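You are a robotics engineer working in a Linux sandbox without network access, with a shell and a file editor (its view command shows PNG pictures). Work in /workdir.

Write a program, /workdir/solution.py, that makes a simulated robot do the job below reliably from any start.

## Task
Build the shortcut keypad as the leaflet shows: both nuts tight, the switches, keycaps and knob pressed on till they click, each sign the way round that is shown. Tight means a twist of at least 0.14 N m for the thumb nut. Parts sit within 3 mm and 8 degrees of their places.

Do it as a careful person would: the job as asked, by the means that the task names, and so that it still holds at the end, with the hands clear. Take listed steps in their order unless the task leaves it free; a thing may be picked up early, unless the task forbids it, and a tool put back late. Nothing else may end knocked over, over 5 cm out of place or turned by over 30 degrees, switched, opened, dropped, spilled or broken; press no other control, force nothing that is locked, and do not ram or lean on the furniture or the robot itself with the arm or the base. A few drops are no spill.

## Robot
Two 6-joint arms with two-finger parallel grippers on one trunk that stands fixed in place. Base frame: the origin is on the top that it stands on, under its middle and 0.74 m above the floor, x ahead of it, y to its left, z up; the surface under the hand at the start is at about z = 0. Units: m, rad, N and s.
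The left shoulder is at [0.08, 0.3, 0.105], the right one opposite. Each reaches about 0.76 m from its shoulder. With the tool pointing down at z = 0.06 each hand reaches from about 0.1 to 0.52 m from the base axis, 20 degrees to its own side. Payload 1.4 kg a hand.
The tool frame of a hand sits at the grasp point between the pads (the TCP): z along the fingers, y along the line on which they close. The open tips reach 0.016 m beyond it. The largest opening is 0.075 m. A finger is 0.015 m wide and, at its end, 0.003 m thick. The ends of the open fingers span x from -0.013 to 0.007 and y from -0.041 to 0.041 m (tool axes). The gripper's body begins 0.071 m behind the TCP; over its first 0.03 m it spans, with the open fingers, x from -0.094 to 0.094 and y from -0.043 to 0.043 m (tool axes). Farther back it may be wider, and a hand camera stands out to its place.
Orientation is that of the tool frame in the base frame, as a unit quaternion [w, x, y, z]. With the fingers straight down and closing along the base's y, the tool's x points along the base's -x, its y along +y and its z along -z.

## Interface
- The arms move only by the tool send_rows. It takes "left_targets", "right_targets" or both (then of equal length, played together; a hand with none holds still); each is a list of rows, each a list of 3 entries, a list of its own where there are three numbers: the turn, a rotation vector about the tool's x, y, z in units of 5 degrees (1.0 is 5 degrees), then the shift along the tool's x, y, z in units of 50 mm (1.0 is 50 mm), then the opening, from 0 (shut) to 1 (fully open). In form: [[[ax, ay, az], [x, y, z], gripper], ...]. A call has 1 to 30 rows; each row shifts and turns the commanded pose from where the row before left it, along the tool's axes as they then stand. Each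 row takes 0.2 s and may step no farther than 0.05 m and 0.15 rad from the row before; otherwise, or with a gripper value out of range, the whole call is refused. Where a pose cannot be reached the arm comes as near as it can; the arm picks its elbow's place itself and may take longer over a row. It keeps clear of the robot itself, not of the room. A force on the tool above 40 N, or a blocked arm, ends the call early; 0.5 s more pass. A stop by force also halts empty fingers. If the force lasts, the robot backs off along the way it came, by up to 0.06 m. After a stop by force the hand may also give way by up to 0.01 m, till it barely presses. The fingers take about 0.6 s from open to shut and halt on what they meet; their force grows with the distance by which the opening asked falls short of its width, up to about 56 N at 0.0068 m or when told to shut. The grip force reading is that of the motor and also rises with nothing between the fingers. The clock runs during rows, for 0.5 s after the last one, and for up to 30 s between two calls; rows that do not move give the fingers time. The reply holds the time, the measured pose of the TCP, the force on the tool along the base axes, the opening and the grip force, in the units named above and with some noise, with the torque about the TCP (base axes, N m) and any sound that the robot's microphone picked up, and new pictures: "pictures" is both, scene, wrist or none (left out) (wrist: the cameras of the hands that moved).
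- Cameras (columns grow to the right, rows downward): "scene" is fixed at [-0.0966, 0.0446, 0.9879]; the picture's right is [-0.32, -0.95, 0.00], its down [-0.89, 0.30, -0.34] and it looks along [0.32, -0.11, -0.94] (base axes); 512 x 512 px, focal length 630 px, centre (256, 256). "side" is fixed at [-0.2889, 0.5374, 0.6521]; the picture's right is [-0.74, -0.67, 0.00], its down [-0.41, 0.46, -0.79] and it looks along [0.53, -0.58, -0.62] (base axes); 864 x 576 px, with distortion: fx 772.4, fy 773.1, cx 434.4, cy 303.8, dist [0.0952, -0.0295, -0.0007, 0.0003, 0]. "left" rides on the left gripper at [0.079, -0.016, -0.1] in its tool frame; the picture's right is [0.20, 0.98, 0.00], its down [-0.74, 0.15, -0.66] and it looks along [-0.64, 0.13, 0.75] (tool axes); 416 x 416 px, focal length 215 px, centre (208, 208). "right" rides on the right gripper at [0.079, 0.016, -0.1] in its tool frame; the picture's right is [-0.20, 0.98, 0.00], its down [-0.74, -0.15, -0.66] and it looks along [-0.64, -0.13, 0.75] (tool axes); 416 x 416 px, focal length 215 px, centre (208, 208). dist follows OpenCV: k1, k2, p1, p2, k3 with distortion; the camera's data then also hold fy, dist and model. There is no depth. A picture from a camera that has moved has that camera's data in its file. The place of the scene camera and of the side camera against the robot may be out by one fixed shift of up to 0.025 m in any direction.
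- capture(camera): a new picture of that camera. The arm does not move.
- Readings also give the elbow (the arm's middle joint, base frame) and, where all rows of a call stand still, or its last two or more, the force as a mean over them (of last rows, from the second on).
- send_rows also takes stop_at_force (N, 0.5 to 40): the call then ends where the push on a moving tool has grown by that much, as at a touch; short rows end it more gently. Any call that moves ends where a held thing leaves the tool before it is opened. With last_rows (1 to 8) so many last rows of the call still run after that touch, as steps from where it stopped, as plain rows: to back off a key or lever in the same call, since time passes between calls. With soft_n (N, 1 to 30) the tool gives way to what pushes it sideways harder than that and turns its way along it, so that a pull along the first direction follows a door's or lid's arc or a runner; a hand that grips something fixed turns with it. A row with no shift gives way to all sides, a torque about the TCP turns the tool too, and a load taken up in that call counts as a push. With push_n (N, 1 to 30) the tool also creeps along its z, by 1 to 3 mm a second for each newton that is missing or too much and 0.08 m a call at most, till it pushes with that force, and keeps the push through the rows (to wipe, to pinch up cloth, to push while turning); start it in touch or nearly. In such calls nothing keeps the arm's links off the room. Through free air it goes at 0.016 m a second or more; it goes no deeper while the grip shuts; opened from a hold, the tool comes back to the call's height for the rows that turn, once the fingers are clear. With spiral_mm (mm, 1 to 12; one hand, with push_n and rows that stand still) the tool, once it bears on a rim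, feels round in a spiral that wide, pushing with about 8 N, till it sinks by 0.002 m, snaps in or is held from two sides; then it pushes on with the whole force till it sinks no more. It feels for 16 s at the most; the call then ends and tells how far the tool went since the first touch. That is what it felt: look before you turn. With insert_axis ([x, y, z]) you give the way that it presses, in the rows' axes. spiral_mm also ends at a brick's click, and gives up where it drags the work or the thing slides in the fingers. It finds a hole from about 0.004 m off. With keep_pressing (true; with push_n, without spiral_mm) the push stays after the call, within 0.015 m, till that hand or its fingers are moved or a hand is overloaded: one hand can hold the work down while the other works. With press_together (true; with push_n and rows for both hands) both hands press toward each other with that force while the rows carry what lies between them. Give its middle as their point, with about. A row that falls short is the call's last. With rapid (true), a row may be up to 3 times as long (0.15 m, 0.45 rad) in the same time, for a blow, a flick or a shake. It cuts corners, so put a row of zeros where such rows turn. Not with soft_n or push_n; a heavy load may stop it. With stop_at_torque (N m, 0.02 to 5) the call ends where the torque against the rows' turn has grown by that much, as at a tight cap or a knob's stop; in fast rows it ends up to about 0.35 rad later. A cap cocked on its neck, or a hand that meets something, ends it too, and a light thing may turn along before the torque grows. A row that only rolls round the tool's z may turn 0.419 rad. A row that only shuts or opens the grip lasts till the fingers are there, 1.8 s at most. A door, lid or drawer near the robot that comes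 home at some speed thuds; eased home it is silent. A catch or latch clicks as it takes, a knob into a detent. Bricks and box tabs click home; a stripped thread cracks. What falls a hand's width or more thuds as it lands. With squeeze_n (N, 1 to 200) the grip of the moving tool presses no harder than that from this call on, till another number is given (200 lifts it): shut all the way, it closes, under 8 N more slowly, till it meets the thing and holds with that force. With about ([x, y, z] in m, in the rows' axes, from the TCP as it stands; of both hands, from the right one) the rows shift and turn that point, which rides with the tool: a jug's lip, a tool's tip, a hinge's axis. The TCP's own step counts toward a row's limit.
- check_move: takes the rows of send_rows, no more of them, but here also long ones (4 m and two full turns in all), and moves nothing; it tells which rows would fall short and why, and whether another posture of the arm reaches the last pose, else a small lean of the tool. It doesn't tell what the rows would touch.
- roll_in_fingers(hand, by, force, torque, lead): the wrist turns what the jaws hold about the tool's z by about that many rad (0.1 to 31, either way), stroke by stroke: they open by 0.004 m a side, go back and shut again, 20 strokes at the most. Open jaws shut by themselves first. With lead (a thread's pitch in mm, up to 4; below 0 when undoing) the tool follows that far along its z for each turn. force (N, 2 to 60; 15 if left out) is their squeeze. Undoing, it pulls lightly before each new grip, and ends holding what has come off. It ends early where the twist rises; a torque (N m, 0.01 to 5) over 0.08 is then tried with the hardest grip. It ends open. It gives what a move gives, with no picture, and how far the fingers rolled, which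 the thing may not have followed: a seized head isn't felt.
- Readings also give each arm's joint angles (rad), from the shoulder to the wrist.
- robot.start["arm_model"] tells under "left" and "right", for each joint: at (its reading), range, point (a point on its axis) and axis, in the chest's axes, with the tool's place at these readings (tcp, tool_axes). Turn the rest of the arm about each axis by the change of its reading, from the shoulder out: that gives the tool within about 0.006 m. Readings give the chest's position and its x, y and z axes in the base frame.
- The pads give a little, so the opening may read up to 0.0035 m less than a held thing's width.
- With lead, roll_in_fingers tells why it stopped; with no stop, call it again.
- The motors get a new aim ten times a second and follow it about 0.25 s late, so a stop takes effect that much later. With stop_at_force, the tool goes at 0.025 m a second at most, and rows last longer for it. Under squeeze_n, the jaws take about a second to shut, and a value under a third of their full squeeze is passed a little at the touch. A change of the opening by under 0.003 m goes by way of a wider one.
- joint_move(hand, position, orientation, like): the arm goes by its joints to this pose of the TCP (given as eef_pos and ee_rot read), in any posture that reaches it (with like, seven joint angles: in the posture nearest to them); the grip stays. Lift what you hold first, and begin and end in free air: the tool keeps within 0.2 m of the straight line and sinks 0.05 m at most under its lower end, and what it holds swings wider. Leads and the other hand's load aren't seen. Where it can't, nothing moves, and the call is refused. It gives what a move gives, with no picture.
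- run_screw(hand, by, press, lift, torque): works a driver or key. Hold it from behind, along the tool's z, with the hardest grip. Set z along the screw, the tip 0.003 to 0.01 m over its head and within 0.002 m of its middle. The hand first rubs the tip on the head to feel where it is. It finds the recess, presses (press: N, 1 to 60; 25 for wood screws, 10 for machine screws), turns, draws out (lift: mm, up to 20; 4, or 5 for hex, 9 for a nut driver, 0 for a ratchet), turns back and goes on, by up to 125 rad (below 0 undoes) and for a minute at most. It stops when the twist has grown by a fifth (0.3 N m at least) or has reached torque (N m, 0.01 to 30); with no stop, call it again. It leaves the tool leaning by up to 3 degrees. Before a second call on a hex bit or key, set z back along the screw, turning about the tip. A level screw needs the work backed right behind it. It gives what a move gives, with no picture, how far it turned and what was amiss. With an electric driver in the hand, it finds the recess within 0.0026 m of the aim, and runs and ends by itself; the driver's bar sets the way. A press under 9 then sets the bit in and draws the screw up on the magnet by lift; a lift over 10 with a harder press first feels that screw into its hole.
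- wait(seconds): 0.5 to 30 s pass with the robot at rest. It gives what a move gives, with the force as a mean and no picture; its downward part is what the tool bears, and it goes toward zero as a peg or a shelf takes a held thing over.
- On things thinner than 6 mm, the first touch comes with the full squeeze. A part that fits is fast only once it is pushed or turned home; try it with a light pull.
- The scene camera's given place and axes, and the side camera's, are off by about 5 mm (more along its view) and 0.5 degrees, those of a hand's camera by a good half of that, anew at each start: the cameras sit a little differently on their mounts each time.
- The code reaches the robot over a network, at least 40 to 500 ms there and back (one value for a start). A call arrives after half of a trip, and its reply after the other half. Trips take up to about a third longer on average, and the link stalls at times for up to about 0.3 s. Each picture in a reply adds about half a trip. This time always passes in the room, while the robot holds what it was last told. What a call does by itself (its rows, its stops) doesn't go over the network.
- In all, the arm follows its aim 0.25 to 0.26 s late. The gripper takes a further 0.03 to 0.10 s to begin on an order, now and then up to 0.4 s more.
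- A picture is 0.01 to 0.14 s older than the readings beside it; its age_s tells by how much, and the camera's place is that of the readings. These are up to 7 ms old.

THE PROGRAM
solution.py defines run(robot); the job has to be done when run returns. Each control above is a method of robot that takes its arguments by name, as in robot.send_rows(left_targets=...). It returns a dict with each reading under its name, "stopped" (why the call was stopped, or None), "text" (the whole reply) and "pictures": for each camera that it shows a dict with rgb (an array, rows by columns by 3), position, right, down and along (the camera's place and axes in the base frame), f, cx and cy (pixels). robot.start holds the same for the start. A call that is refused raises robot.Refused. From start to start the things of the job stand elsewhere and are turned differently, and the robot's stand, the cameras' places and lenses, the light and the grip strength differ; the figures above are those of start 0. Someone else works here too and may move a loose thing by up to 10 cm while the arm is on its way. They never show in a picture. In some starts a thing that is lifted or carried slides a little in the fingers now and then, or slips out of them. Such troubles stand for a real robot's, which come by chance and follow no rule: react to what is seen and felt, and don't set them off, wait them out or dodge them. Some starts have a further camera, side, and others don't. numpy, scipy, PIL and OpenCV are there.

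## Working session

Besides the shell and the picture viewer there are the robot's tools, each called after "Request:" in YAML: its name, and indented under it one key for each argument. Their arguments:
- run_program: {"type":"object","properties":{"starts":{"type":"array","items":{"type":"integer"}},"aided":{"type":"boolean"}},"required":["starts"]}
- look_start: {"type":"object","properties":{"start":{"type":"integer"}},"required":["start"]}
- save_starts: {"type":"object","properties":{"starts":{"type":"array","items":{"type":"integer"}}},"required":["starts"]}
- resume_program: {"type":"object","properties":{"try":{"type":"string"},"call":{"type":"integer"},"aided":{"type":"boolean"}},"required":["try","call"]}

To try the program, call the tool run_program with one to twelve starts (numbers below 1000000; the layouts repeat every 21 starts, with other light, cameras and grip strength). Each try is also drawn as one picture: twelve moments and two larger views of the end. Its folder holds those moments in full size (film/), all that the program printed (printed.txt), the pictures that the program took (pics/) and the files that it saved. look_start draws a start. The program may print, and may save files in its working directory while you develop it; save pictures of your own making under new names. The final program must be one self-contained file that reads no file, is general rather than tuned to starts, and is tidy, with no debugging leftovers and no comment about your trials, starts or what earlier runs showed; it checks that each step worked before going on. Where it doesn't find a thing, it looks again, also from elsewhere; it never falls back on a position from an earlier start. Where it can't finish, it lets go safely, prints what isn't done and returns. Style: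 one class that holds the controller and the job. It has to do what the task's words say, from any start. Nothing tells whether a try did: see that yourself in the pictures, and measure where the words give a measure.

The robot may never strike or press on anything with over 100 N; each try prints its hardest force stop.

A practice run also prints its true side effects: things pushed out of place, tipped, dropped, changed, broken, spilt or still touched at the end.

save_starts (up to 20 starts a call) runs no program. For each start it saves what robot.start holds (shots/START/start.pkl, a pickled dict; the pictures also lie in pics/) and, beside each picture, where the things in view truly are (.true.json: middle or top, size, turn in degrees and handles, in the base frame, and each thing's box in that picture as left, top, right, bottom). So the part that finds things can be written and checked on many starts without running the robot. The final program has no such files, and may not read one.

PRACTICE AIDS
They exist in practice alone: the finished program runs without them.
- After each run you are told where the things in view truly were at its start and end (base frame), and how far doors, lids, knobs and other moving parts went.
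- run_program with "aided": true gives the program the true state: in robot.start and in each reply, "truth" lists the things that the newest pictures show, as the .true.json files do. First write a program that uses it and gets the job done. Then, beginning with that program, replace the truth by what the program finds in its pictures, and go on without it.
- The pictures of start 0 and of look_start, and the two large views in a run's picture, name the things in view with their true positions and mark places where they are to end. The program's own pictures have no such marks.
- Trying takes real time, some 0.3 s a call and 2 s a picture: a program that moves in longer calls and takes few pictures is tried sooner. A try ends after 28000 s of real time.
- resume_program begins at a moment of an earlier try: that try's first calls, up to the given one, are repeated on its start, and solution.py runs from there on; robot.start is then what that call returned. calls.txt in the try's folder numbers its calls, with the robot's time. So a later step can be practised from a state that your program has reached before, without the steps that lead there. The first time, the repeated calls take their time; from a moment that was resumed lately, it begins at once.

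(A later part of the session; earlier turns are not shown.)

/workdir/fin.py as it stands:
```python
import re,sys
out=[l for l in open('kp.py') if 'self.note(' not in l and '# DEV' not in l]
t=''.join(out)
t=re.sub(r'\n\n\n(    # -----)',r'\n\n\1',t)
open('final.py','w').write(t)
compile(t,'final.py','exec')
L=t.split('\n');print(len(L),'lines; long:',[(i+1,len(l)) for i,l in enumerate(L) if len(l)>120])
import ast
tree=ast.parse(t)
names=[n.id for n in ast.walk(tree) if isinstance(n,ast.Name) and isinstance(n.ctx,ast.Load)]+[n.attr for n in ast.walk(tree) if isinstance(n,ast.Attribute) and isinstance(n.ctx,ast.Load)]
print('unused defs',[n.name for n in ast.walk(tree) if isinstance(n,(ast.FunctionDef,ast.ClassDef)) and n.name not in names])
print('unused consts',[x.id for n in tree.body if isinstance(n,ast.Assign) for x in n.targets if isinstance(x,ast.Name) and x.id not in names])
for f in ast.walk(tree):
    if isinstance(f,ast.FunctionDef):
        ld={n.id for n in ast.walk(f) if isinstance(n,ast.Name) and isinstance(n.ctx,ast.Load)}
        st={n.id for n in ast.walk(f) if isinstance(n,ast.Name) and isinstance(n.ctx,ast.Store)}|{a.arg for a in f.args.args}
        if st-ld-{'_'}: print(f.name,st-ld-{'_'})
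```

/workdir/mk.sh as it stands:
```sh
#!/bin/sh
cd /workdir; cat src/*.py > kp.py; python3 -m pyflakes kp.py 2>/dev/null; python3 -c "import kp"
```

```bash
cd /workdir && ./mk.sh && python fin.py && wc -l final.py && ls runs | tail -15 && cat exp067.py && cat dv.py | head -120
```

```text
1926 lines; long: []
unused defs ['run', '__init__', '__init__']
unused consts []
1925 final.py
069_start226
069_start227
069_start228
070_start211
070_start220
070_start223
070_start224
070_start226
070_start227
070_start301
070_start302
070_start303
070_start304
070_start305
070_start306
import sys,os;sys.path.insert(0,'/workdir')
from dv import *
class Exp(Dev):
    limit=1700
def run(robot): session(robot,Exp)
import os
for k in('OMP_NUM_THREADS','OPENBLAS_NUM_THREADS'): os.environ[k]='1'
import sys,pickle,glob,time; sys.path.insert(0,'/workdir')
from kp import *
import kp
cv2.setNumThreads(1)
np.set_printoptions(suppress=True,linewidth=220,precision=1)
class Tap:
    """logs every call"""
    def __init__(s,r): s.r=r;s.start=r.start;s.Refused=r.Refused;s.log=[('start',{},r.start)]
    def __getattr__(s,n):
        def f(**k):
            r=getattr(s.r,n)(**k);s.log.append((n,k,r));return r
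        return f
def pack(v): return Record(**{**vars(v),'image':v.image.astype(np.uint8)})
def save(b,name='state.pkl',**extra):
    d={k:v for k,v in vars(b).items() if k not in('robot','reply','views')};d['views']=[pack(v) for v in b.views];d.update(extra);pickle.dump(d,open(name,'wb'))
def restore(run,name='state.pkl',cls=None):
    b=object.__new__(cls or KeypadBuilder);vars(b).update(pickle.load(open((glob.glob('/workdir/runs/'+run)+glob.glob('/workdir/st/'+run))[0]+'/'+name,'rb')))
    for v in b.views+getattr(b,'close',[]): v.image=v.image.astype(np.float32)
    return b
KINDS=dict(base=BASE,board=BOARD,plate=PLATE,nut=NUT,switch=SWITCH,keycap=CAP,knob=KNOB)
def rekind(b):
    new=leaflet()
    for n in new:
        t=[t for t in b.things if t.name==n.name][0];k=[f.kind for f in t.forms].index(t.kind) if hasattr(t,'forms') else 0
        vars(n).update({a:v for a,v in vars(t).items() if a in('pose','slot','done','upset','turned','tried','vague','origin')},**vars(n.forms[min(k,len(n.forms)-1)]))
    for a in b.arms:
        if a.load: a.load=[n for n in new if n.name==a.load.name][0]
    b.things=new;b.base,b.board,b.plate=new[:3];b.nuts=new[3:5]
    for k,v in dict(rear=level(.6),clicks=0,table=((.26,0),(.32,.7))).items(): vars(b).setdefault(k,v)
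    return b
def fmt(x):
    if isinstance(x,np.ndarray): return '['+' '.join('%.1f'%v for v in x.ravel())+']'
    if isinstance(x,(float,np.floating)): return '%.2f'%x if abs(x)<1 else '%.1f'%x
    return str(x)
class Dev(KeypadBuilder):
    """logs notes to log.txt, fits to fits.pkl, checkpoints to cp_N.pkl"""
    calls0=0;stop=None;cur='';limit=1700
    def calls(s): return s.calls0+len(s.robot.log)-1
    def note(s,*w):
        if w[0]=='short?' and not w[1]: return
        if w[0]=='checkpoint':
            pickle.dump({**{k:v for k,v in vars(s).items() if k not in('robot','reply','views','fits')},'views':[Record(**{**vars(v),'image':None,'free':None}) for v in s.views],'calls0':s.calls()},open('cp_%s.pkl'%w[1].replace(' ','_'),'wb'))
            if not s.calls0 and w[1]=='board': save(s)
        k=[i for i,x in enumerate(w) if hasattr(x,'camera')]
        if k:
            v=w[k[0]];s.fits=getattr(s,'fits',[]);w,rest=w[:k[0]]+('#%d'%len(s.fits),),w[k[0]+1:]
            s.fits.append((w[0],s.calls(),Record(**{**vars(pack(v)),'arm':Record(name=v.arm.name,lens=v.arm.lens)}),*[np.array(x,np.float32) for x in rest],s.reply.get('truth')))
        if w[0]=='checkpoint': s.cur=w[1]
        if w[0] in('ends','located','confirm','load','sunk','eased','MISHAP','gap','left','aligned'):
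            key=s.cur.replace('first ','').replace('second ','').split()[0];me=[t for t in s.things if t.name==s.cur]
            T=[t for t in s.reply.get('truth') or [] if key in t['name']]
            if T and me and me[0].pose is not None:
                a=s.busy;p=(s.tool(a)[:3,3] if a else me[0].pose[:3,3]);t=min(T,key=lambda t:norm(np.array(t['centre'])-p))
                w=w+('| z%d-%d t%d'%(t['foot_top_z'][0]*1e3,t['foot_top_z'][1]*1e3,t['tilt']),)+((np.array(t['centre'][:2])*1e3,) if w[0]=='MISHAP' else ())
        if s.calls()>s.limit: raise KeyboardInterrupt
        open('log.txt','a').write('%d %.0fs '%(s.calls(),s.reply['clock'])+' '.join(map(fmt,w))+'\n')
        if w[0]=='checkpoint' and w[1]==s.stop: raise KeyboardInterrupt
def session(robot,cls=Dev,resume=None,stop=None,job=None):
    import traceback
    r=Tap(robot)
    if resume:
        b=object.__new__(cls);vars(b).update(pickle.load(open(glob.glob('/workdir/runs/'+resume[0])[0]+'/cp_%s.pkl'%resume[1],'rb')));rekind(b);b.robot=r;b.reply=robot.start
    else: b=cls(r)
    b.stop=stop
    try: (job or cls.work)(b)
    except KeyboardInterrupt: pass
    except Exception as e: open('log.txt','a').write(traceback.format_exc());print('EXC',repr(e)[:200])
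    finally:
        pickle.dump(getattr(b,'fits',[]),open('fits.pkl','wb'));pickle.dump([(n,k,{a:c for a,c in x.items() if a!='pictures'}) for n,k,x in r.log],open('log.pkl','wb'));print('cpu %.0f'%time.process_time())
```

```bash
cd /workdir && sed -n 1,520p final.py
```

```text
"""Builds the shortcut keypad with two soft arms and their hand cameras.

Lengths are in m and angles in rad, except in the tables of shapes, which are in mm.
A pose is a 4 x 4 matrix.  The keypad's frame lies on the table midway between its studs,
with x toward the knob and y away from the wooden strip.
"""
import itertools
import re
from collections import Counter

import cv2
import numpy as np
from numpy.linalg import inv, norm
from scipy.ndimage import maximum_filter
from scipy.optimize import linear_sum_assignment
from scipy.signal import fftconvolve
from scipy.spatial import ConvexHull, cKDTree
from scipy.spatial.transform import Rotation

MM = 1e-3
DEG = np.pi / 180
JOINTS = [0, 1, 3, 4, 5, 6]
FULL_GAP = 0.075
FLAT = [0, 0, 1, 0, 0, -1]
DOWN = np.diag([-1.0, 1.0, -1.0, 1.0])

# Friction: how far a joint trails its aim while it moves, and how far it may at rest.
SLIDE = np.array([4, 8.5, 7, 6, 6.5, 6]) * 1e-3
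STICK = 2 * SLIDE
BACKLASH = np.array([2.2, 0, 0, 0, 0, 0]) * 1e-3
STIFFNESS = np.array([80, 80, 80, 10, 10, 10])
STRAIGHT_ELBOW = 0.68
LINK_MASSES = np.array([0, 1.3, 1.2, 0.4, 0.4, 0.7])

# Errors of an arm, usual value and spread.  The rows: joint offsets, sag per N m of gravity,
# twist of the arm's foot, twist of the camera's mount.
USUAL_ERRORS = np.array([[0, 0, 24, 0, 0, 0], [0, 1.2, 0, 24, 35, 0],
                         [0, 0, 0, 0, -14, 0], [0, 0, 0, 0, 0, 0]]) * 1e-3
ERROR_SPREAD = np.array([[25, 20, 20, 55, 40, 35], [0, 1, 1.5, 6, 10, 0],
                         [8, 8, 6, 8, 8, 0], [0.4, 0.4, 0.4, 3, 3, 3]]) * 1e-3

# Joint angles of the views over the table; the same angles give the mirrored pose on the right.
SURVEY = [[-0.9, -0.4, 1.9, 1.4, 1.8, -1.7], [-0.1, -0.3, 1.9, 1.4, 1.9, -1.5],
          [0.9, 0.0, 1.8, 1.3, 2.0, -1.8], [1.1, -0.3, 1.9, 1.4, 1.7, -1.3],
          [0.9, 0.4, 1.2, 1.35, 1.6, 0.0], [0.6, -0.2, 1.9, 1.3, 1.3, 1.4],
          [0.5, -0.3, 2.0, 1.3, 1.1, 1.9], [0.3, -0.3, 2.0, 1.3, 1.3, 1.8],
          [-0.7, -0.3, 1.9, 1.0, 1.3, 1.8], [-0.9, 0.0, 1.8, 1.3, 1.1, 1.7],
          [-1.6, -0.3, 2.0, 1.3, 1.2, 1.5], [-1.3, -0.3, 1.8, 1.4, 1.3, 1.1]]
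PARK = np.array([-0.9, -0.1, 1.7, 1.4, 1.57, 0.0])
# About where the left hand feels for the table.
SOUNDINGS = [(0.2, 0.14), (0.38, 0.12), (0.18, -0.1)]

# Outlines of the left hand's fingers as its camera sees them: x, outward from the pad, z.
FINGERS = np.array([[[13.1, 15.9, -47.7], [9.7, 6.2, -17.2], [5.2, 3.1, 15.2],
                     [5.2, 0.3, 15.2], [-8.3, -0.1, 11.6], [-41.0, 0.8, -36.6]],
                    [[12.8, 13.4, -48.1], [9.5, 4.6, -16.4], [5.8, 2.9, 14.8],
                     [5.8, 0.1, 14.8], [-7.2, 0.4, 15.3], [-41.9, -0.5, -36.1]]]) * MM
# Cross sections of a finger from its tip up: z, least x, greatest x, thickness.
FINGER_SECTIONS = np.array([[15.2, -8, 5.5, 3], [-17, -29, 9.6, 5.5],
                            [-48, -46, 13, 15], [-68, -50, 16, 29]]) * MM
TIP = 15.2 * MM
PAD = -1.3 * MM
TIPS = np.array([[-1, 0, 0, PAD], [0, 1, 0, 0], [0, 0, -1, TIP], [0, 0, 0, 1]])
LOOKOUT = 52 * MM
LEAN = 9 * DEG
CRUISE = 0.085
OPENING = 15 * MM
HOVER = 35 * MM
GIVE = 0.1 * MM
TOUCH = 3.3
TIGHT = 0.27
FIRM = 40
LIGHT = 4
DIAGONALS = np.array([[1, 1], [-1, -1], [1, -1], [-1, 1]]) / np.sqrt(2)
ROLL = 72 * DEG


class Record:
    """A plain bundle of named values."""

    def __init__(self, **values):
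        vars(self).update(values)


def turn(vector):
    """Rotation matrices of rotation vectors."""
    vector = np.asarray(vector, float)
    angle = norm(vector, axis=-1)[..., None, None] + 1e-30
    skew = np.cross(np.eye(3), vector[..., None, :]) / angle
    return np.eye(3) + np.sin(angle) * skew + (1 - np.cos(angle)) * skew @ skew


def frame(rotation, position):
    """Poses of rotations and positions."""
    rotation, position = np.asarray(rotation, float), np.asarray(position, float)
    pose = np.zeros(np.broadcast_shapes(rotation.shape[:-2], position.shape[:-1]) + (4, 4))
    pose[..., :3, :3], pose[..., :3, 3], pose[..., 3, 3] = rotation, position, 1
    return pose


def twist(vector):
    """Poses of six numbers: a shift and a rotation vector."""
    vector = np.asarray(vector, float)
    return frame(turn(vector[..., 3:]), vector[..., :3])


def untwist(pose):
    return np.r_[pose[:3, 3], Rotation.from_matrix(pose[:3, :3]).as_rotvec()]


def level(x=0.0, y=0.0, z=0.0, yaw=0.0):
    """Poses that are only shifted and turned about z."""
    return twist(np.stack(np.broadcast_arrays(x, y, z, 0, 0, yaw), -1))


def heading(pose):
    return np.arctan2(pose[..., 1, 0], pose[..., 0, 0])


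def wrap(angle):
    return (angle + np.pi) % (2 * np.pi) - np.pi


def levelled(pose):
    return level(*pose[:3, 3], heading(pose))


def at_height(pose, z):
    return level(0, 0, z - pose[2, 3]) @ pose


def backed(tool, distance):
    """A pose of the tool, drawn back along its fingers."""
    return tool @ level(z=-distance)


def carry(pose, points):
    """The points of a frame, seen from outside it."""
    return points @ np.swapaxes(pose[..., :3, :3], -1, -2) + pose[..., None, :3, 3]


def unit(vectors):
    return vectors / (norm(vectors, axis=-1, keepdims=True) + 1e-12)


def span(half, step):
    """Even steps from -half to half."""
    return np.linspace(-half, half, 2 * round(half / step) + 1)


def grid(*ranges):
    """All combinations of the ranges' values, one row for each range."""
    return np.reshape(np.meshgrid(*ranges, indexing='ij'), (len(ranges), -1))


def edge_points(corners, counts):
    """Points spread along a line through the corners, each with the line's direction."""
    points = [a + np.outer((np.arange(n) + 1) / (n + 1), b - a)
              for a, b, n in zip(corners, corners[1:], counts)]
    return np.vstack(points), np.repeat(unit(np.diff(corners, axis=0)), counts, axis=0)


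def correlate(image, kernel):
    return fftconvolve(image, kernel[::-1, ::-1].conj(), 'same').real


def oblong(length, width, z=0.0, x=0.0, y=0.0, corner=0.0):
    """The corners of a rectangle, which may be cut off."""
    a, b = length / 2, width / 2
    half = [[a, corner - b], [a, b - corner], [a - corner, b], [corner - a, b]] if corner else [[a, -b], [a, b]]
    return np.array([[x + sign * u, y + sign * v, z] for sign in (1, -1) for u, v in half])


def circle(diameter, z=0.0, x=0.0, count=24):
    angles = np.arange(count) * 2 * np.pi / count
    return np.c_[x + diameter / 2 * np.cos(angles), diameter / 2 * np.sin(angles), np.full(count, z)]


def drawn(corners, step=1.5, facing=1):
    """The edges of a flat figure that faces up or down.  Each row holds a point, the edge's direction and two
    normals; the point shows where just one of these faces the camera."""
    corners = np.vstack([corners, corners[0]])
    points, tangents = edge_points(corners, np.ceil(norm(np.diff(corners, axis=0), axis=1) / step).astype(int))
    return np.c_[points * MM, tangents, np.tile([0, 0, facing, 0, 0, -1], (len(points), 1))]


def solid(*rings, step=1.5):
    """The edges of the convex body round these corners; each one shows only where it is on the outline."""
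    hull, rows = ConvexHull(np.vstack(rings)), []
    normals = hull.equations[:, :3]
    for face, corner in np.ndindex(hull.neighbors.shape):
        other, ends = hull.neighbors[face, corner], hull.points[np.delete(hull.simplices[face], corner)]
        if other > face and normals[face] @ normals[other] < 0.999:
            points, tangents = edge_points(ends, [int(np.ceil(norm(ends[1] - ends[0]) / step))])
            rows.append(np.c_[points * MM, tangents, np.tile(np.r_[normals[face], normals[other]], (len(points), 1))])
    return np.vstack(rows)


def sign(*halves, upright=False):
    """The edges of a keycap's sign, from one half of each of its figures."""
    figures = [np.array(half + [(x, -y) for x, y in half[::-1] if y]) for half in halves]
    return [drawn(np.c_[figure[:, ::-1] if upright else figure, [10.2] * len(figure)], 1.2) for figure in figures]


def part(name, kind, *colours, x=0.0, marks=()):
    """A part, with x as its place along the keypad.  Its frame lies in the middle of its underside."""
    forms = [Record(kind=kind, shape=np.vstack([*kind.edges, *marks])),
             *(Record(kind=lying, shape=np.vstack(lying.edges)) for lying in kind.tumbled)]
    return Record(name=name, colours=np.array(colours), x=x * MM, forms=forms, **vars(forms[0]),
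                  pose=None, origin=None, slot=None, done=False, upset=False, vague=False, turned=0.0, tried=[])


def likeness(colours, wanted):
    """How like one of the wanted colours these are, from 0 to 1.  Light changes much but the hue, and that too
    where it overexposes the picture."""
    colours, best = np.float32(colours).clip(0), np.inf
    hues = np.complex64(np.exp(2j * np.pi / 3 * np.arange(3)))
    chroma, shade = colours @ hues, np.log(colours.mean(-1) + 20)
    for colour, gain in itertools.product(wanted, (1, 1.3, 1.65)):
        exposed = np.minimum(gain * colour, 255)
        own = exposed @ hues
        change = (chroma - own) * np.exp(-1j * np.angle(own))
        best = np.minimum(best, (change.real / (20 + 0.6 * abs(own))) ** 2 + (change.imag / (18 + 0.12 * abs(own))) ** 2
                          + ((shade - np.log(exposed.mean() + 20)) / 0.85) ** 2 + (np.log(gain) / 0.8) ** 2)
    return 1 / (1 + best ** 2)


def kind(size, turns, edges, patch=None, force=3, dip=0.0, upright=True, **lengths):
    """What parts of a kind share.  So many turns leave it the same, and its patch has the part's colour.

    handle, width: where along it the fingers hold it, and how far apart.
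    floor, tips: how far above its underside the fingers come down beside it, and where they grip.
    entry, seat: the height of its underside where it first meets the keypad, and where it ends.
    lead, dip: where along it that first meeting is, and by what angle that end is lowered for it.
    lever: how far from there a wrong turn matters.
    """
    low, high = np.array(size).T * MM
    patch = np.array(patch or size).T * MM
    lengths = dict.fromkeys(['handle', 'floor', 'entry', 'seat', 'lead', 'lever'], 0) | lengths
    return Record(middle=(low + high) / 2, half=(high - low) / 2, top=high[2], turns=turns, edges=edges,
                  patch=Record(middle=patch.mean(0), half=(patch[1] - patch[0]) / 2), long=high[0] > 0.1,
                  force=force, dip=dip, upright=upright, tumbled=[], yaws=np.arange(0, 360 / (turns or 360), 15),
                  **{name: length * MM for name, length in lengths.items()})


def tumbled(upright, angle, *edges):
    """The kind that a part belongs to when it has rolled over by so many degrees, with its top toward x."""
    shape = np.vstack(edges).reshape(-1, 4, 3)
    flat = abs(shape[:, 2:, 2]).min(1) == 1
    shape = shape @ turn([0, angle * DEG, 0]).T
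    shape[flat, 3] = [0, 0, -1]
    low, high = shape[:, 0].min(0), shape[:, 0].max(0)
    shape[:, 0] -= [(low[0] + high[0]) / 2, 0, low[2]]
    turns = 1 if angle < 180 else upright.turns and 4
    return kind(block(*(high - low) / MM), turns, [shape.reshape(-1, 12)], upright=False,
                width=upright.width / MM, tips=1.5)


def block(length, width, height):
    return [(-length / 2, length / 2), (-width / 2, width / 2), (0, height)]


SLOTS = [-60, -36, -12, 12, 36, 60]
STUDS = [-95, 95]
BASE = kind([(-113, 113), (-45, 29), (0, 12)], 1,
            [solid(oblong(222, 72, 3, y=-8), oblong(224.7, 74, 12.7, y=-8), step=6),
             drawn(np.array([[-112, -31, 13.2], [112, -31, 13.2]]), 12),
             *(solid(circle(13, 14.5, x, 16), circle(13, 18, x, 16), step=2) for x in STUDS),
             *(solid(circle(5.2, 19, x, 12), circle(5.2, 36.2, x, 12)) for x in STUDS)],
            patch=[(-113, 113), (-44, -31), (0, 12)])
BOARD = kind(block(210, 44, 2), 1,
             [solid(oblong(209.8, 43.8, 0), oblong(209.8, 43.8, 2), step=5),
              *(drawn(oblong(4.5, 2.8, 2, x, 13), 2.5) for x in SLOTS),
              *(drawn(oblong(2.8, 2.8, 2, x)) for x in SLOTS[:5]),
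              solid(oblong(11.3, 11.3, 2, SLOTS[5]), oblong(11.3, 11.3, 8.8, SLOTS[5]), step=2),
              solid(circle(6, 9, SLOTS[5], 12), circle(6, 18, SLOTS[5], 12), step=2),
              *(drawn(circle(13, 3.5, x, 16), 4) for x in STUDS)],
             handle=SLOTS[5], width=11.3, tips=3, floor=2, entry=37, seat=18, force=5,
             lead=STUDS[1], dip=1.5 * DEG, lever=50)
PLATE = kind(block(214, 48, 4), 2,
             [drawn(oblong(214, 48, 4, corner=2), 5),
              *(drawn(oblong(14.2, 14.2, 4, x), 4) for x in SLOTS),
              *(drawn(circle(5.8, 4, x, 8), 4) for x in STUDS)],
             width=48, tips=-4, entry=37, seat=21, force=6, lever=107)
NUT = kind(block(21, 21, 13), 0,
           [solid(circle(21.5, 3.3), circle(21.5, 12.8), step=3), drawn(circle(5.4, 12.8, 0, 8), 4)],
           width=21.5, tips=4, entry=37, seat=29.7)
SWITCH = kind(block(15, 15, 16), 4,
              [solid(oblong(13.4, 13.4), oblong(15.8, 15.8, 8.5), oblong(12.3, 12.3, 12), step=2)],
              width=15.5, tips=6.2, entry=25, seat=19.7, force=11, lever=7.5)
CAP = kind(block(17.5, 17.5, 11), 1,
           [solid(oblong(18.5, 18.5, corner=1), oblong(15.5, 15.5, 10, corner=1), step=2)],
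           width=18, tips=3, entry=35.3, seat=31.5, force=4, lever=9)
KNOB = kind(block(21, 21, 17), 0, [solid(circle(21.2), circle(21, 15.8), step=3)],
            width=21, tips=5, entry=36, seat=26, force=12)
HUB = [solid(circle(12, 0.3, count=16), circle(12, 3.5, count=16), step=3), drawn(circle(5.4, count=8), 4, -1)]
NUT.tumbled = [tumbled(NUT, angle, *NUT.edges, *HUB) for angle in (90, 180)]
HOUSINGS = [solid(oblong(13.6, 13.6), oblong(13.6, 13.6, 5.3), step=3.5),
            solid(oblong(15.6, 15.6, 5.3), oblong(15.2, 15.2, 9), oblong(12.3, 12.3, 12), step=3),
            solid(oblong(3.4, 3.4, 12.5), oblong(3.4, 3.4, 15.4), step=3.5)]
SWITCH.tumbled = [tumbled(SWITCH, angle, *HOUSINGS) for angle in (78, 90, 122)]
SOCKET = [solid(oblong(18.2, 18.2, corner=1), oblong(15.3, 15.3, 10, corner=1)), drawn(oblong(4.6, 4.6), facing=-1)]
CAP.tumbled = [tumbled(CAP, angle, *SOCKET) for angle in (100, 180)]
KNOB.tumbled = [tumbled(KNOB, angle, *KNOB.edges, drawn(circle(6.4, count=12), 3, -1)) for angle in (90, 180)]
MAST = solid(circle(100, 0, count=32), circle(100, 42, count=32), step=5)


def leaflet():
    """The parts in the order in which they are put together.  The middle switch is the first of the switches,
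    as it sets the plate right for the others."""
    brass = (122, 102, 33), (230, 200, 105)
    return [part('base', BASE, (160, 118, 88)),
            part('board', BOARD, (66, 136, 86)),
            part('plate', PLATE, (190, 198, 205)),
            part('first nut', NUT, *brass, x=STUDS[0]),
            part('second nut', NUT, *brass, x=STUDS[1]),
            part('yellow switch', SWITCH, (218, 196, 58), x=SLOTS[2]),
            part('blue switch', SWITCH, (52, 101, 180), x=SLOTS[1]),
            part('red switch', SWITCH, (173, 57, 52), x=SLOTS[0]),
            part('green switch', SWITCH, (55, 126, 70), x=SLOTS[3]),
            part('brown switch', SWITCH, (115, 83, 61), x=SLOTS[4]),
            part('teal keycap', CAP, (70, 156, 155), x=SLOTS[0],
                 marks=sign([(-4.2, 3.7), (-2.2, 3.7)], [(-2.6, 0), (3.9, 3.9)])),
            part('orange keycap', CAP, (233, 141, 60), x=SLOTS[1], marks=sign([(-2.5, 3.4), (3.9, 0)])),
            part('purple keycap', CAP, (135, 105, 186), x=SLOTS[2],
                 marks=sign([(-5.1, 3.8), (0.2, 0)], [(-0.4, 3.8), (5.2, 0)])),
            part('pink keycap', CAP, (236, 164, 194), x=SLOTS[3],
                 marks=sign([(-3.8, 1.5), (-1.2, 1.5), (2.8, 4.2)])),
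            part('cream keycap', CAP, (210, 210, 196), x=SLOTS[4],
                 marks=sign([(-3.7, 4.2), (-2.3, 4.2)], [(-0.6, 4.1), (4.2, 0)], upright=True)),
            part('knob', KNOB, (34, 36, 40), x=SLOTS[5])]


class Stuck(Exception):
    """The job cannot go on."""


class Mishap(Exception):
    """A step went wrong and may be tried again."""


class KeypadBuilder:
    """The controller of both arms, and the job."""

    def __init__(self, robot):
        self.robot = robot
        self.reply = robot.start
        self.arms = [self.make_arm('left', 1), self.make_arm('right', -1)]
        self.sounds = []
        self.clicks = 0
        self.sprung = 0
        self.views = []
        self.busy = None
        self.forget_parts()

    def forget_parts(self):
        self.things = leaflet()
        self.base, self.board, self.plate = self.things[:3]
        self.nuts = self.things[3:5]
        self.base.slot, self.base.done = np.eye(4), True
        self.fixtures = []
        self.clutter = cKDTree(np.empty((0, 2)))
        self.table = (0.26, 0.0), (0.32, 0.7)
        self.rear = level(0.6)

    # ------------------------------------------------------------------ kinematics

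    def make_arm(self, name, side):
        start = self.robot.start
        model, picture = start['arm_model'][name], start['pictures'][name]
        chest = np.array([0, 0, start['chest position'][2]])
        home, limits = np.array(model['at'])[JOINTS], np.array(model['range'])[JOINTS]
        limits[2, 0] = STRAIGHT_ELBOW
        tool_axes = Rotation.from_matrix(np.array(model['tool_axes']).T).as_matrix()
        camera_axes = np.c_[picture['right'], picture['down'], picture['along']]
        camera = frame(Rotation.from_matrix(camera_axes).as_matrix(), picture['position'])
        tcp = frame(tool_axes, model['tcp'] + chest)
        lens = np.array([[picture['f'], 0, picture['cx'] - 0.5],
                         [0, picture['f'], picture['cy'] - 0.5], [0, 0, 1]])
        return Record(name=name, side=side, home=home, limits=limits,
                      points=np.array(model['point'])[JOINTS] + chest,
                      axes=unit(np.array(model['axis'])[JOINTS]), tcp=tcp, lens=lens,
                      mount=inv(tcp) @ camera, errors=USUAL_ERRORS.copy(), motor=home.copy(),
                      link=home.copy(), aim=home.copy(), opening=1.0, gap=FULL_GAP, load=None, hold=None,
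                      touches=np.empty((0, 6)))

    @staticmethod
    def chain(arm, joints):
        """The tool's pose as the motors tell it, with each joint's axis and a point on it."""
        spins = turn(arm.axes * (joints - arm.home)[..., None])
        steps = frame(spins, arm.points - (spins @ arm.points[..., None])[..., 0])
        poses = np.stack(list(itertools.accumulate(np.moveaxis(steps, -3, 0), np.matmul)), -3)
        axes = (poses[..., :3, :3] @ arm.axes[..., None])[..., 0]
        points = (poses[..., :3, :3] @ arm.points[..., None])[..., 0] + poses[..., :3, 3]
        return poses[..., 5, :, :] @ arm.tcp, axes, points

    def jacobian(self, arm, joints, offset=np.eye(4)):
        tcp, axes, points = self.chain(arm, joints)
        shifts = np.cross(axes, (tcp @ offset)[..., None, :3, 3] - points)
        return np.swapaxes(np.concatenate([shifts, axes], -1), -1, -2)

    def tool(self, arm, joints=None, errors=None):
        """The tool's true pose: the joints are off, and they sag under the links' weight."""
        joints = arm.link if joints is None else joints
        offset, sag, foot, _ = np.moveaxis(arm.errors if errors is None else errors, -2, 0)
        tcp, axes, points = self.chain(arm, joints)
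        middles = points.copy()
        middles[..., 1:3, :] = (points[..., 1:3, :] + points[..., 2:4, :]) / 2
        middles[..., 5, :] = (tcp @ [-0.04, 0, -0.12, 1])[..., :3]
        beyond = np.triu(np.tile(LINK_MASSES, (6, 1)))
        levers = beyond @ middles - beyond.sum(1)[:, None] * points
        torques = (axes * np.cross(levers, [0, 0, -9.81])).sum(-1)
        return twist(foot) @ self.chain(arm, joints + offset + sag * torques)[0]

    def solve(self, arm, goal, margin=0.03):
        """The joints that truly put the tool at the goals, and which goals they reach."""
        wrist = goal @ [-0.044, 0, -0.166, 1]
        bearing = np.arctan2(wrist[..., 1] - arm.points[0, 1], wrist[..., 0] - arm.points[0, 0])
        roll = wrap(np.arctan2(-goal[..., 0, 1], goal[..., 1, 1]) - bearing)
        joints = np.stack(np.broadcast_arrays(-bearing * arm.side, 0.3, 1.6, 1.2, 1.57, roll * arm.side), -1)
        for _ in range(12):
            pose = self.tool(arm, joints)
            skew = np.cross(pose[..., :3, :3], goal[..., :3, :3], axis=-2).sum(-1) / 2
            error = np.concatenate([(goal - pose)[..., :3, 3], skew], -1)
            if abs(error).max(initial=0) < 1e-5:
                break
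            jacobian = self.jacobian(arm, joints)
            flipped = np.swapaxes(jacobian, -1, -2)
            step = np.linalg.solve(flipped @ jacobian + 1e-6 * np.eye(6), flipped @ error[..., None])[..., 0]
            joints = joints + step / np.maximum(1, abs(step).max(-1, keepdims=True) / 0.5)
        inside = (joints > arm.limits[:, 0] + margin) & (joints < arm.limits[:, 1] - margin)
        return joints, inside.all(-1) & (abs(error).max(-1) < 2e-4)

    @staticmethod
    def within(arm, joints):
        return np.clip(joints, *(arm.limits + [0.01, -0.01]).T)

    # ------------------------------------------------------------------ motion

    def read_joints(self, arm):
        """The joint readings, made finer by the reading of the tool's pose."""
        joints = np.array(self.reply[arm.name + '_joint angles'])[JOINTS]
        w, x, y, z = self.reply[arm.name + '_ee_rot']
        pose = self.chain(arm, joints)[0]
        error = np.r_[self.reply[arm.name + '_eef_pos'] - pose[:3, 3],
                      (Rotation.from_quat([x, y, z, w]) * Rotation.from_matrix(pose[:3, :3].T)).as_rotvec()]
        weights = 1 / np.repeat([5e-5, 6e-4], 3)
        system = self.jacobian(arm, joints) * weights[:, None]
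        return joints + np.linalg.solve(system.T @ system + np.eye(6) / 5e-4 ** 2, system.T @ (error * weights))

    def steps(self, arm, path):
        """The tool's shift and turn from each joint aim to the next."""
        poses = self.chain(arm, np.array(path))[0]
        return np.array([untwist(step) for step in inv(poses[:-1]) @ poses[1:]]).reshape(-1, 2, 3)

    def command(self, control, arm, path, **options):
        """Hands joint aims to a control as rows, and counts the clicks of parts that latch or spring out."""
        rows = [[(spin / (5 * DEG)).tolist(), (shift / 0.05).tolist(), arm.opening]
                for shift, spin in self.steps(arm, [arm.aim, *path])]
        try:
            reply = control(**{arm.name + '_targets': rows}, **options)
        except self.robot.Refused as refusal:
            raise Mishap('the robot refused a move: %s' % refusal) from None
        heard = re.findall(r'\w+', reply.get('heard') or '')
        self.sounds += heard
        self.clicks += heard.count('snap') - heard.count('pop')
        self.sprung += heard.count('pop')
        return reply

    def send(self, arm, path, free=True, look=False, **options):
        """Plays joint aims, one a row, and notes where the arm has got to."""
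        longest = np.array([0.046, 0.142]) * (3 if options.get('rapid') else 1)
        path = self.within(arm, path)
        for _ in range(3):
            counts = (norm(self.steps(arm, [arm.aim, *path]), axis=2) / longest).max(1)
            path = [aim for start, goal, count in zip([arm.aim, *path], path, counts)
                    for aim in np.linspace(start, goal, int(count) + 2)[1:]]
        if len(path) + look > 30:
            self.send(arm, path[:24], free, **options)
            return self.send(arm, path[24:], free, look, **options)
        self.reply = self.command(self.robot.send_rows, arm, path + path[-1:] * look,
                                  pictures='wrist' if look else 'none', **options)
        motor = self.read_joints(arm)
        arm.motor, arm.aim = motor, motor + self.lag(arm, path, motor, free)
        arm.link = np.clip(arm.link, motor - BACKLASH, motor + BACKLASH)
        arm.gap = self.reply[arm.name + '_finger_gap']
        if arm.load and arm.gap < arm.load.kind.width - 5 * MM:
            raise Mishap('the %s slipped out of the fingers' % arm.load.name)
        if self.reply['stopped'] and 'stop_at_torque' not in options:
            raise Mishap('the %s arm was stopped: %s' % (arm.name, self.reply['stopped']))
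        return self.make_view(arm) if look else None

    def push(self, arm):
        return self.reply[arm.name + '_wrist_force'][2]

    def fell_short(self):
        return any('out of reach' in key for key in self.reply)

    def lag(self, arm, path, motor, free):
        """How far the robot's aim lies from its joints after a path.  Rows are only steps, so errors would add up;
        but in free air nothing else than friction holds a joint back."""
        lag = path[-1] - motor
        if self.reply['stopped']:
            return 0 * lag
        if self.fell_short():
            return lag.clip(-SLIDE, SLIDE)
        if not free or abs(self.push(arm)) > 3:
            return lag
        joints, stretch = arm.motor, 0
        for aim in path:
            step = joints.clip(aim - SLIDE, aim + SLIDE) - joints
            joints, stretch = joints + step, np.where(step * stretch < 0, step, stretch + step)
        return (lag + 0.25 * (abs(stretch) > 0.012) * (np.sign(stretch) * SLIDE - lag)).clip(-STICK, STICK)

    def route(self, arm, stops, pace=1.0):
        """Aims on straight lines in joint space, the last beyond the goal by what friction will take."""
        last = stops[-1] - ([arm.link] + list(stops))[-2]
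        stops, path = [arm.aim, *stops[:-1], stops[-1] + np.tanh(last / 0.01) * (SLIDE + BACKLASH)], []
        for start, goal in zip(stops, stops[1:]):
            count = 20 * (norm(self.steps(arm, np.linspace(start, goal, 21)), axis=2) / [0.04, 0.135]).max()
```

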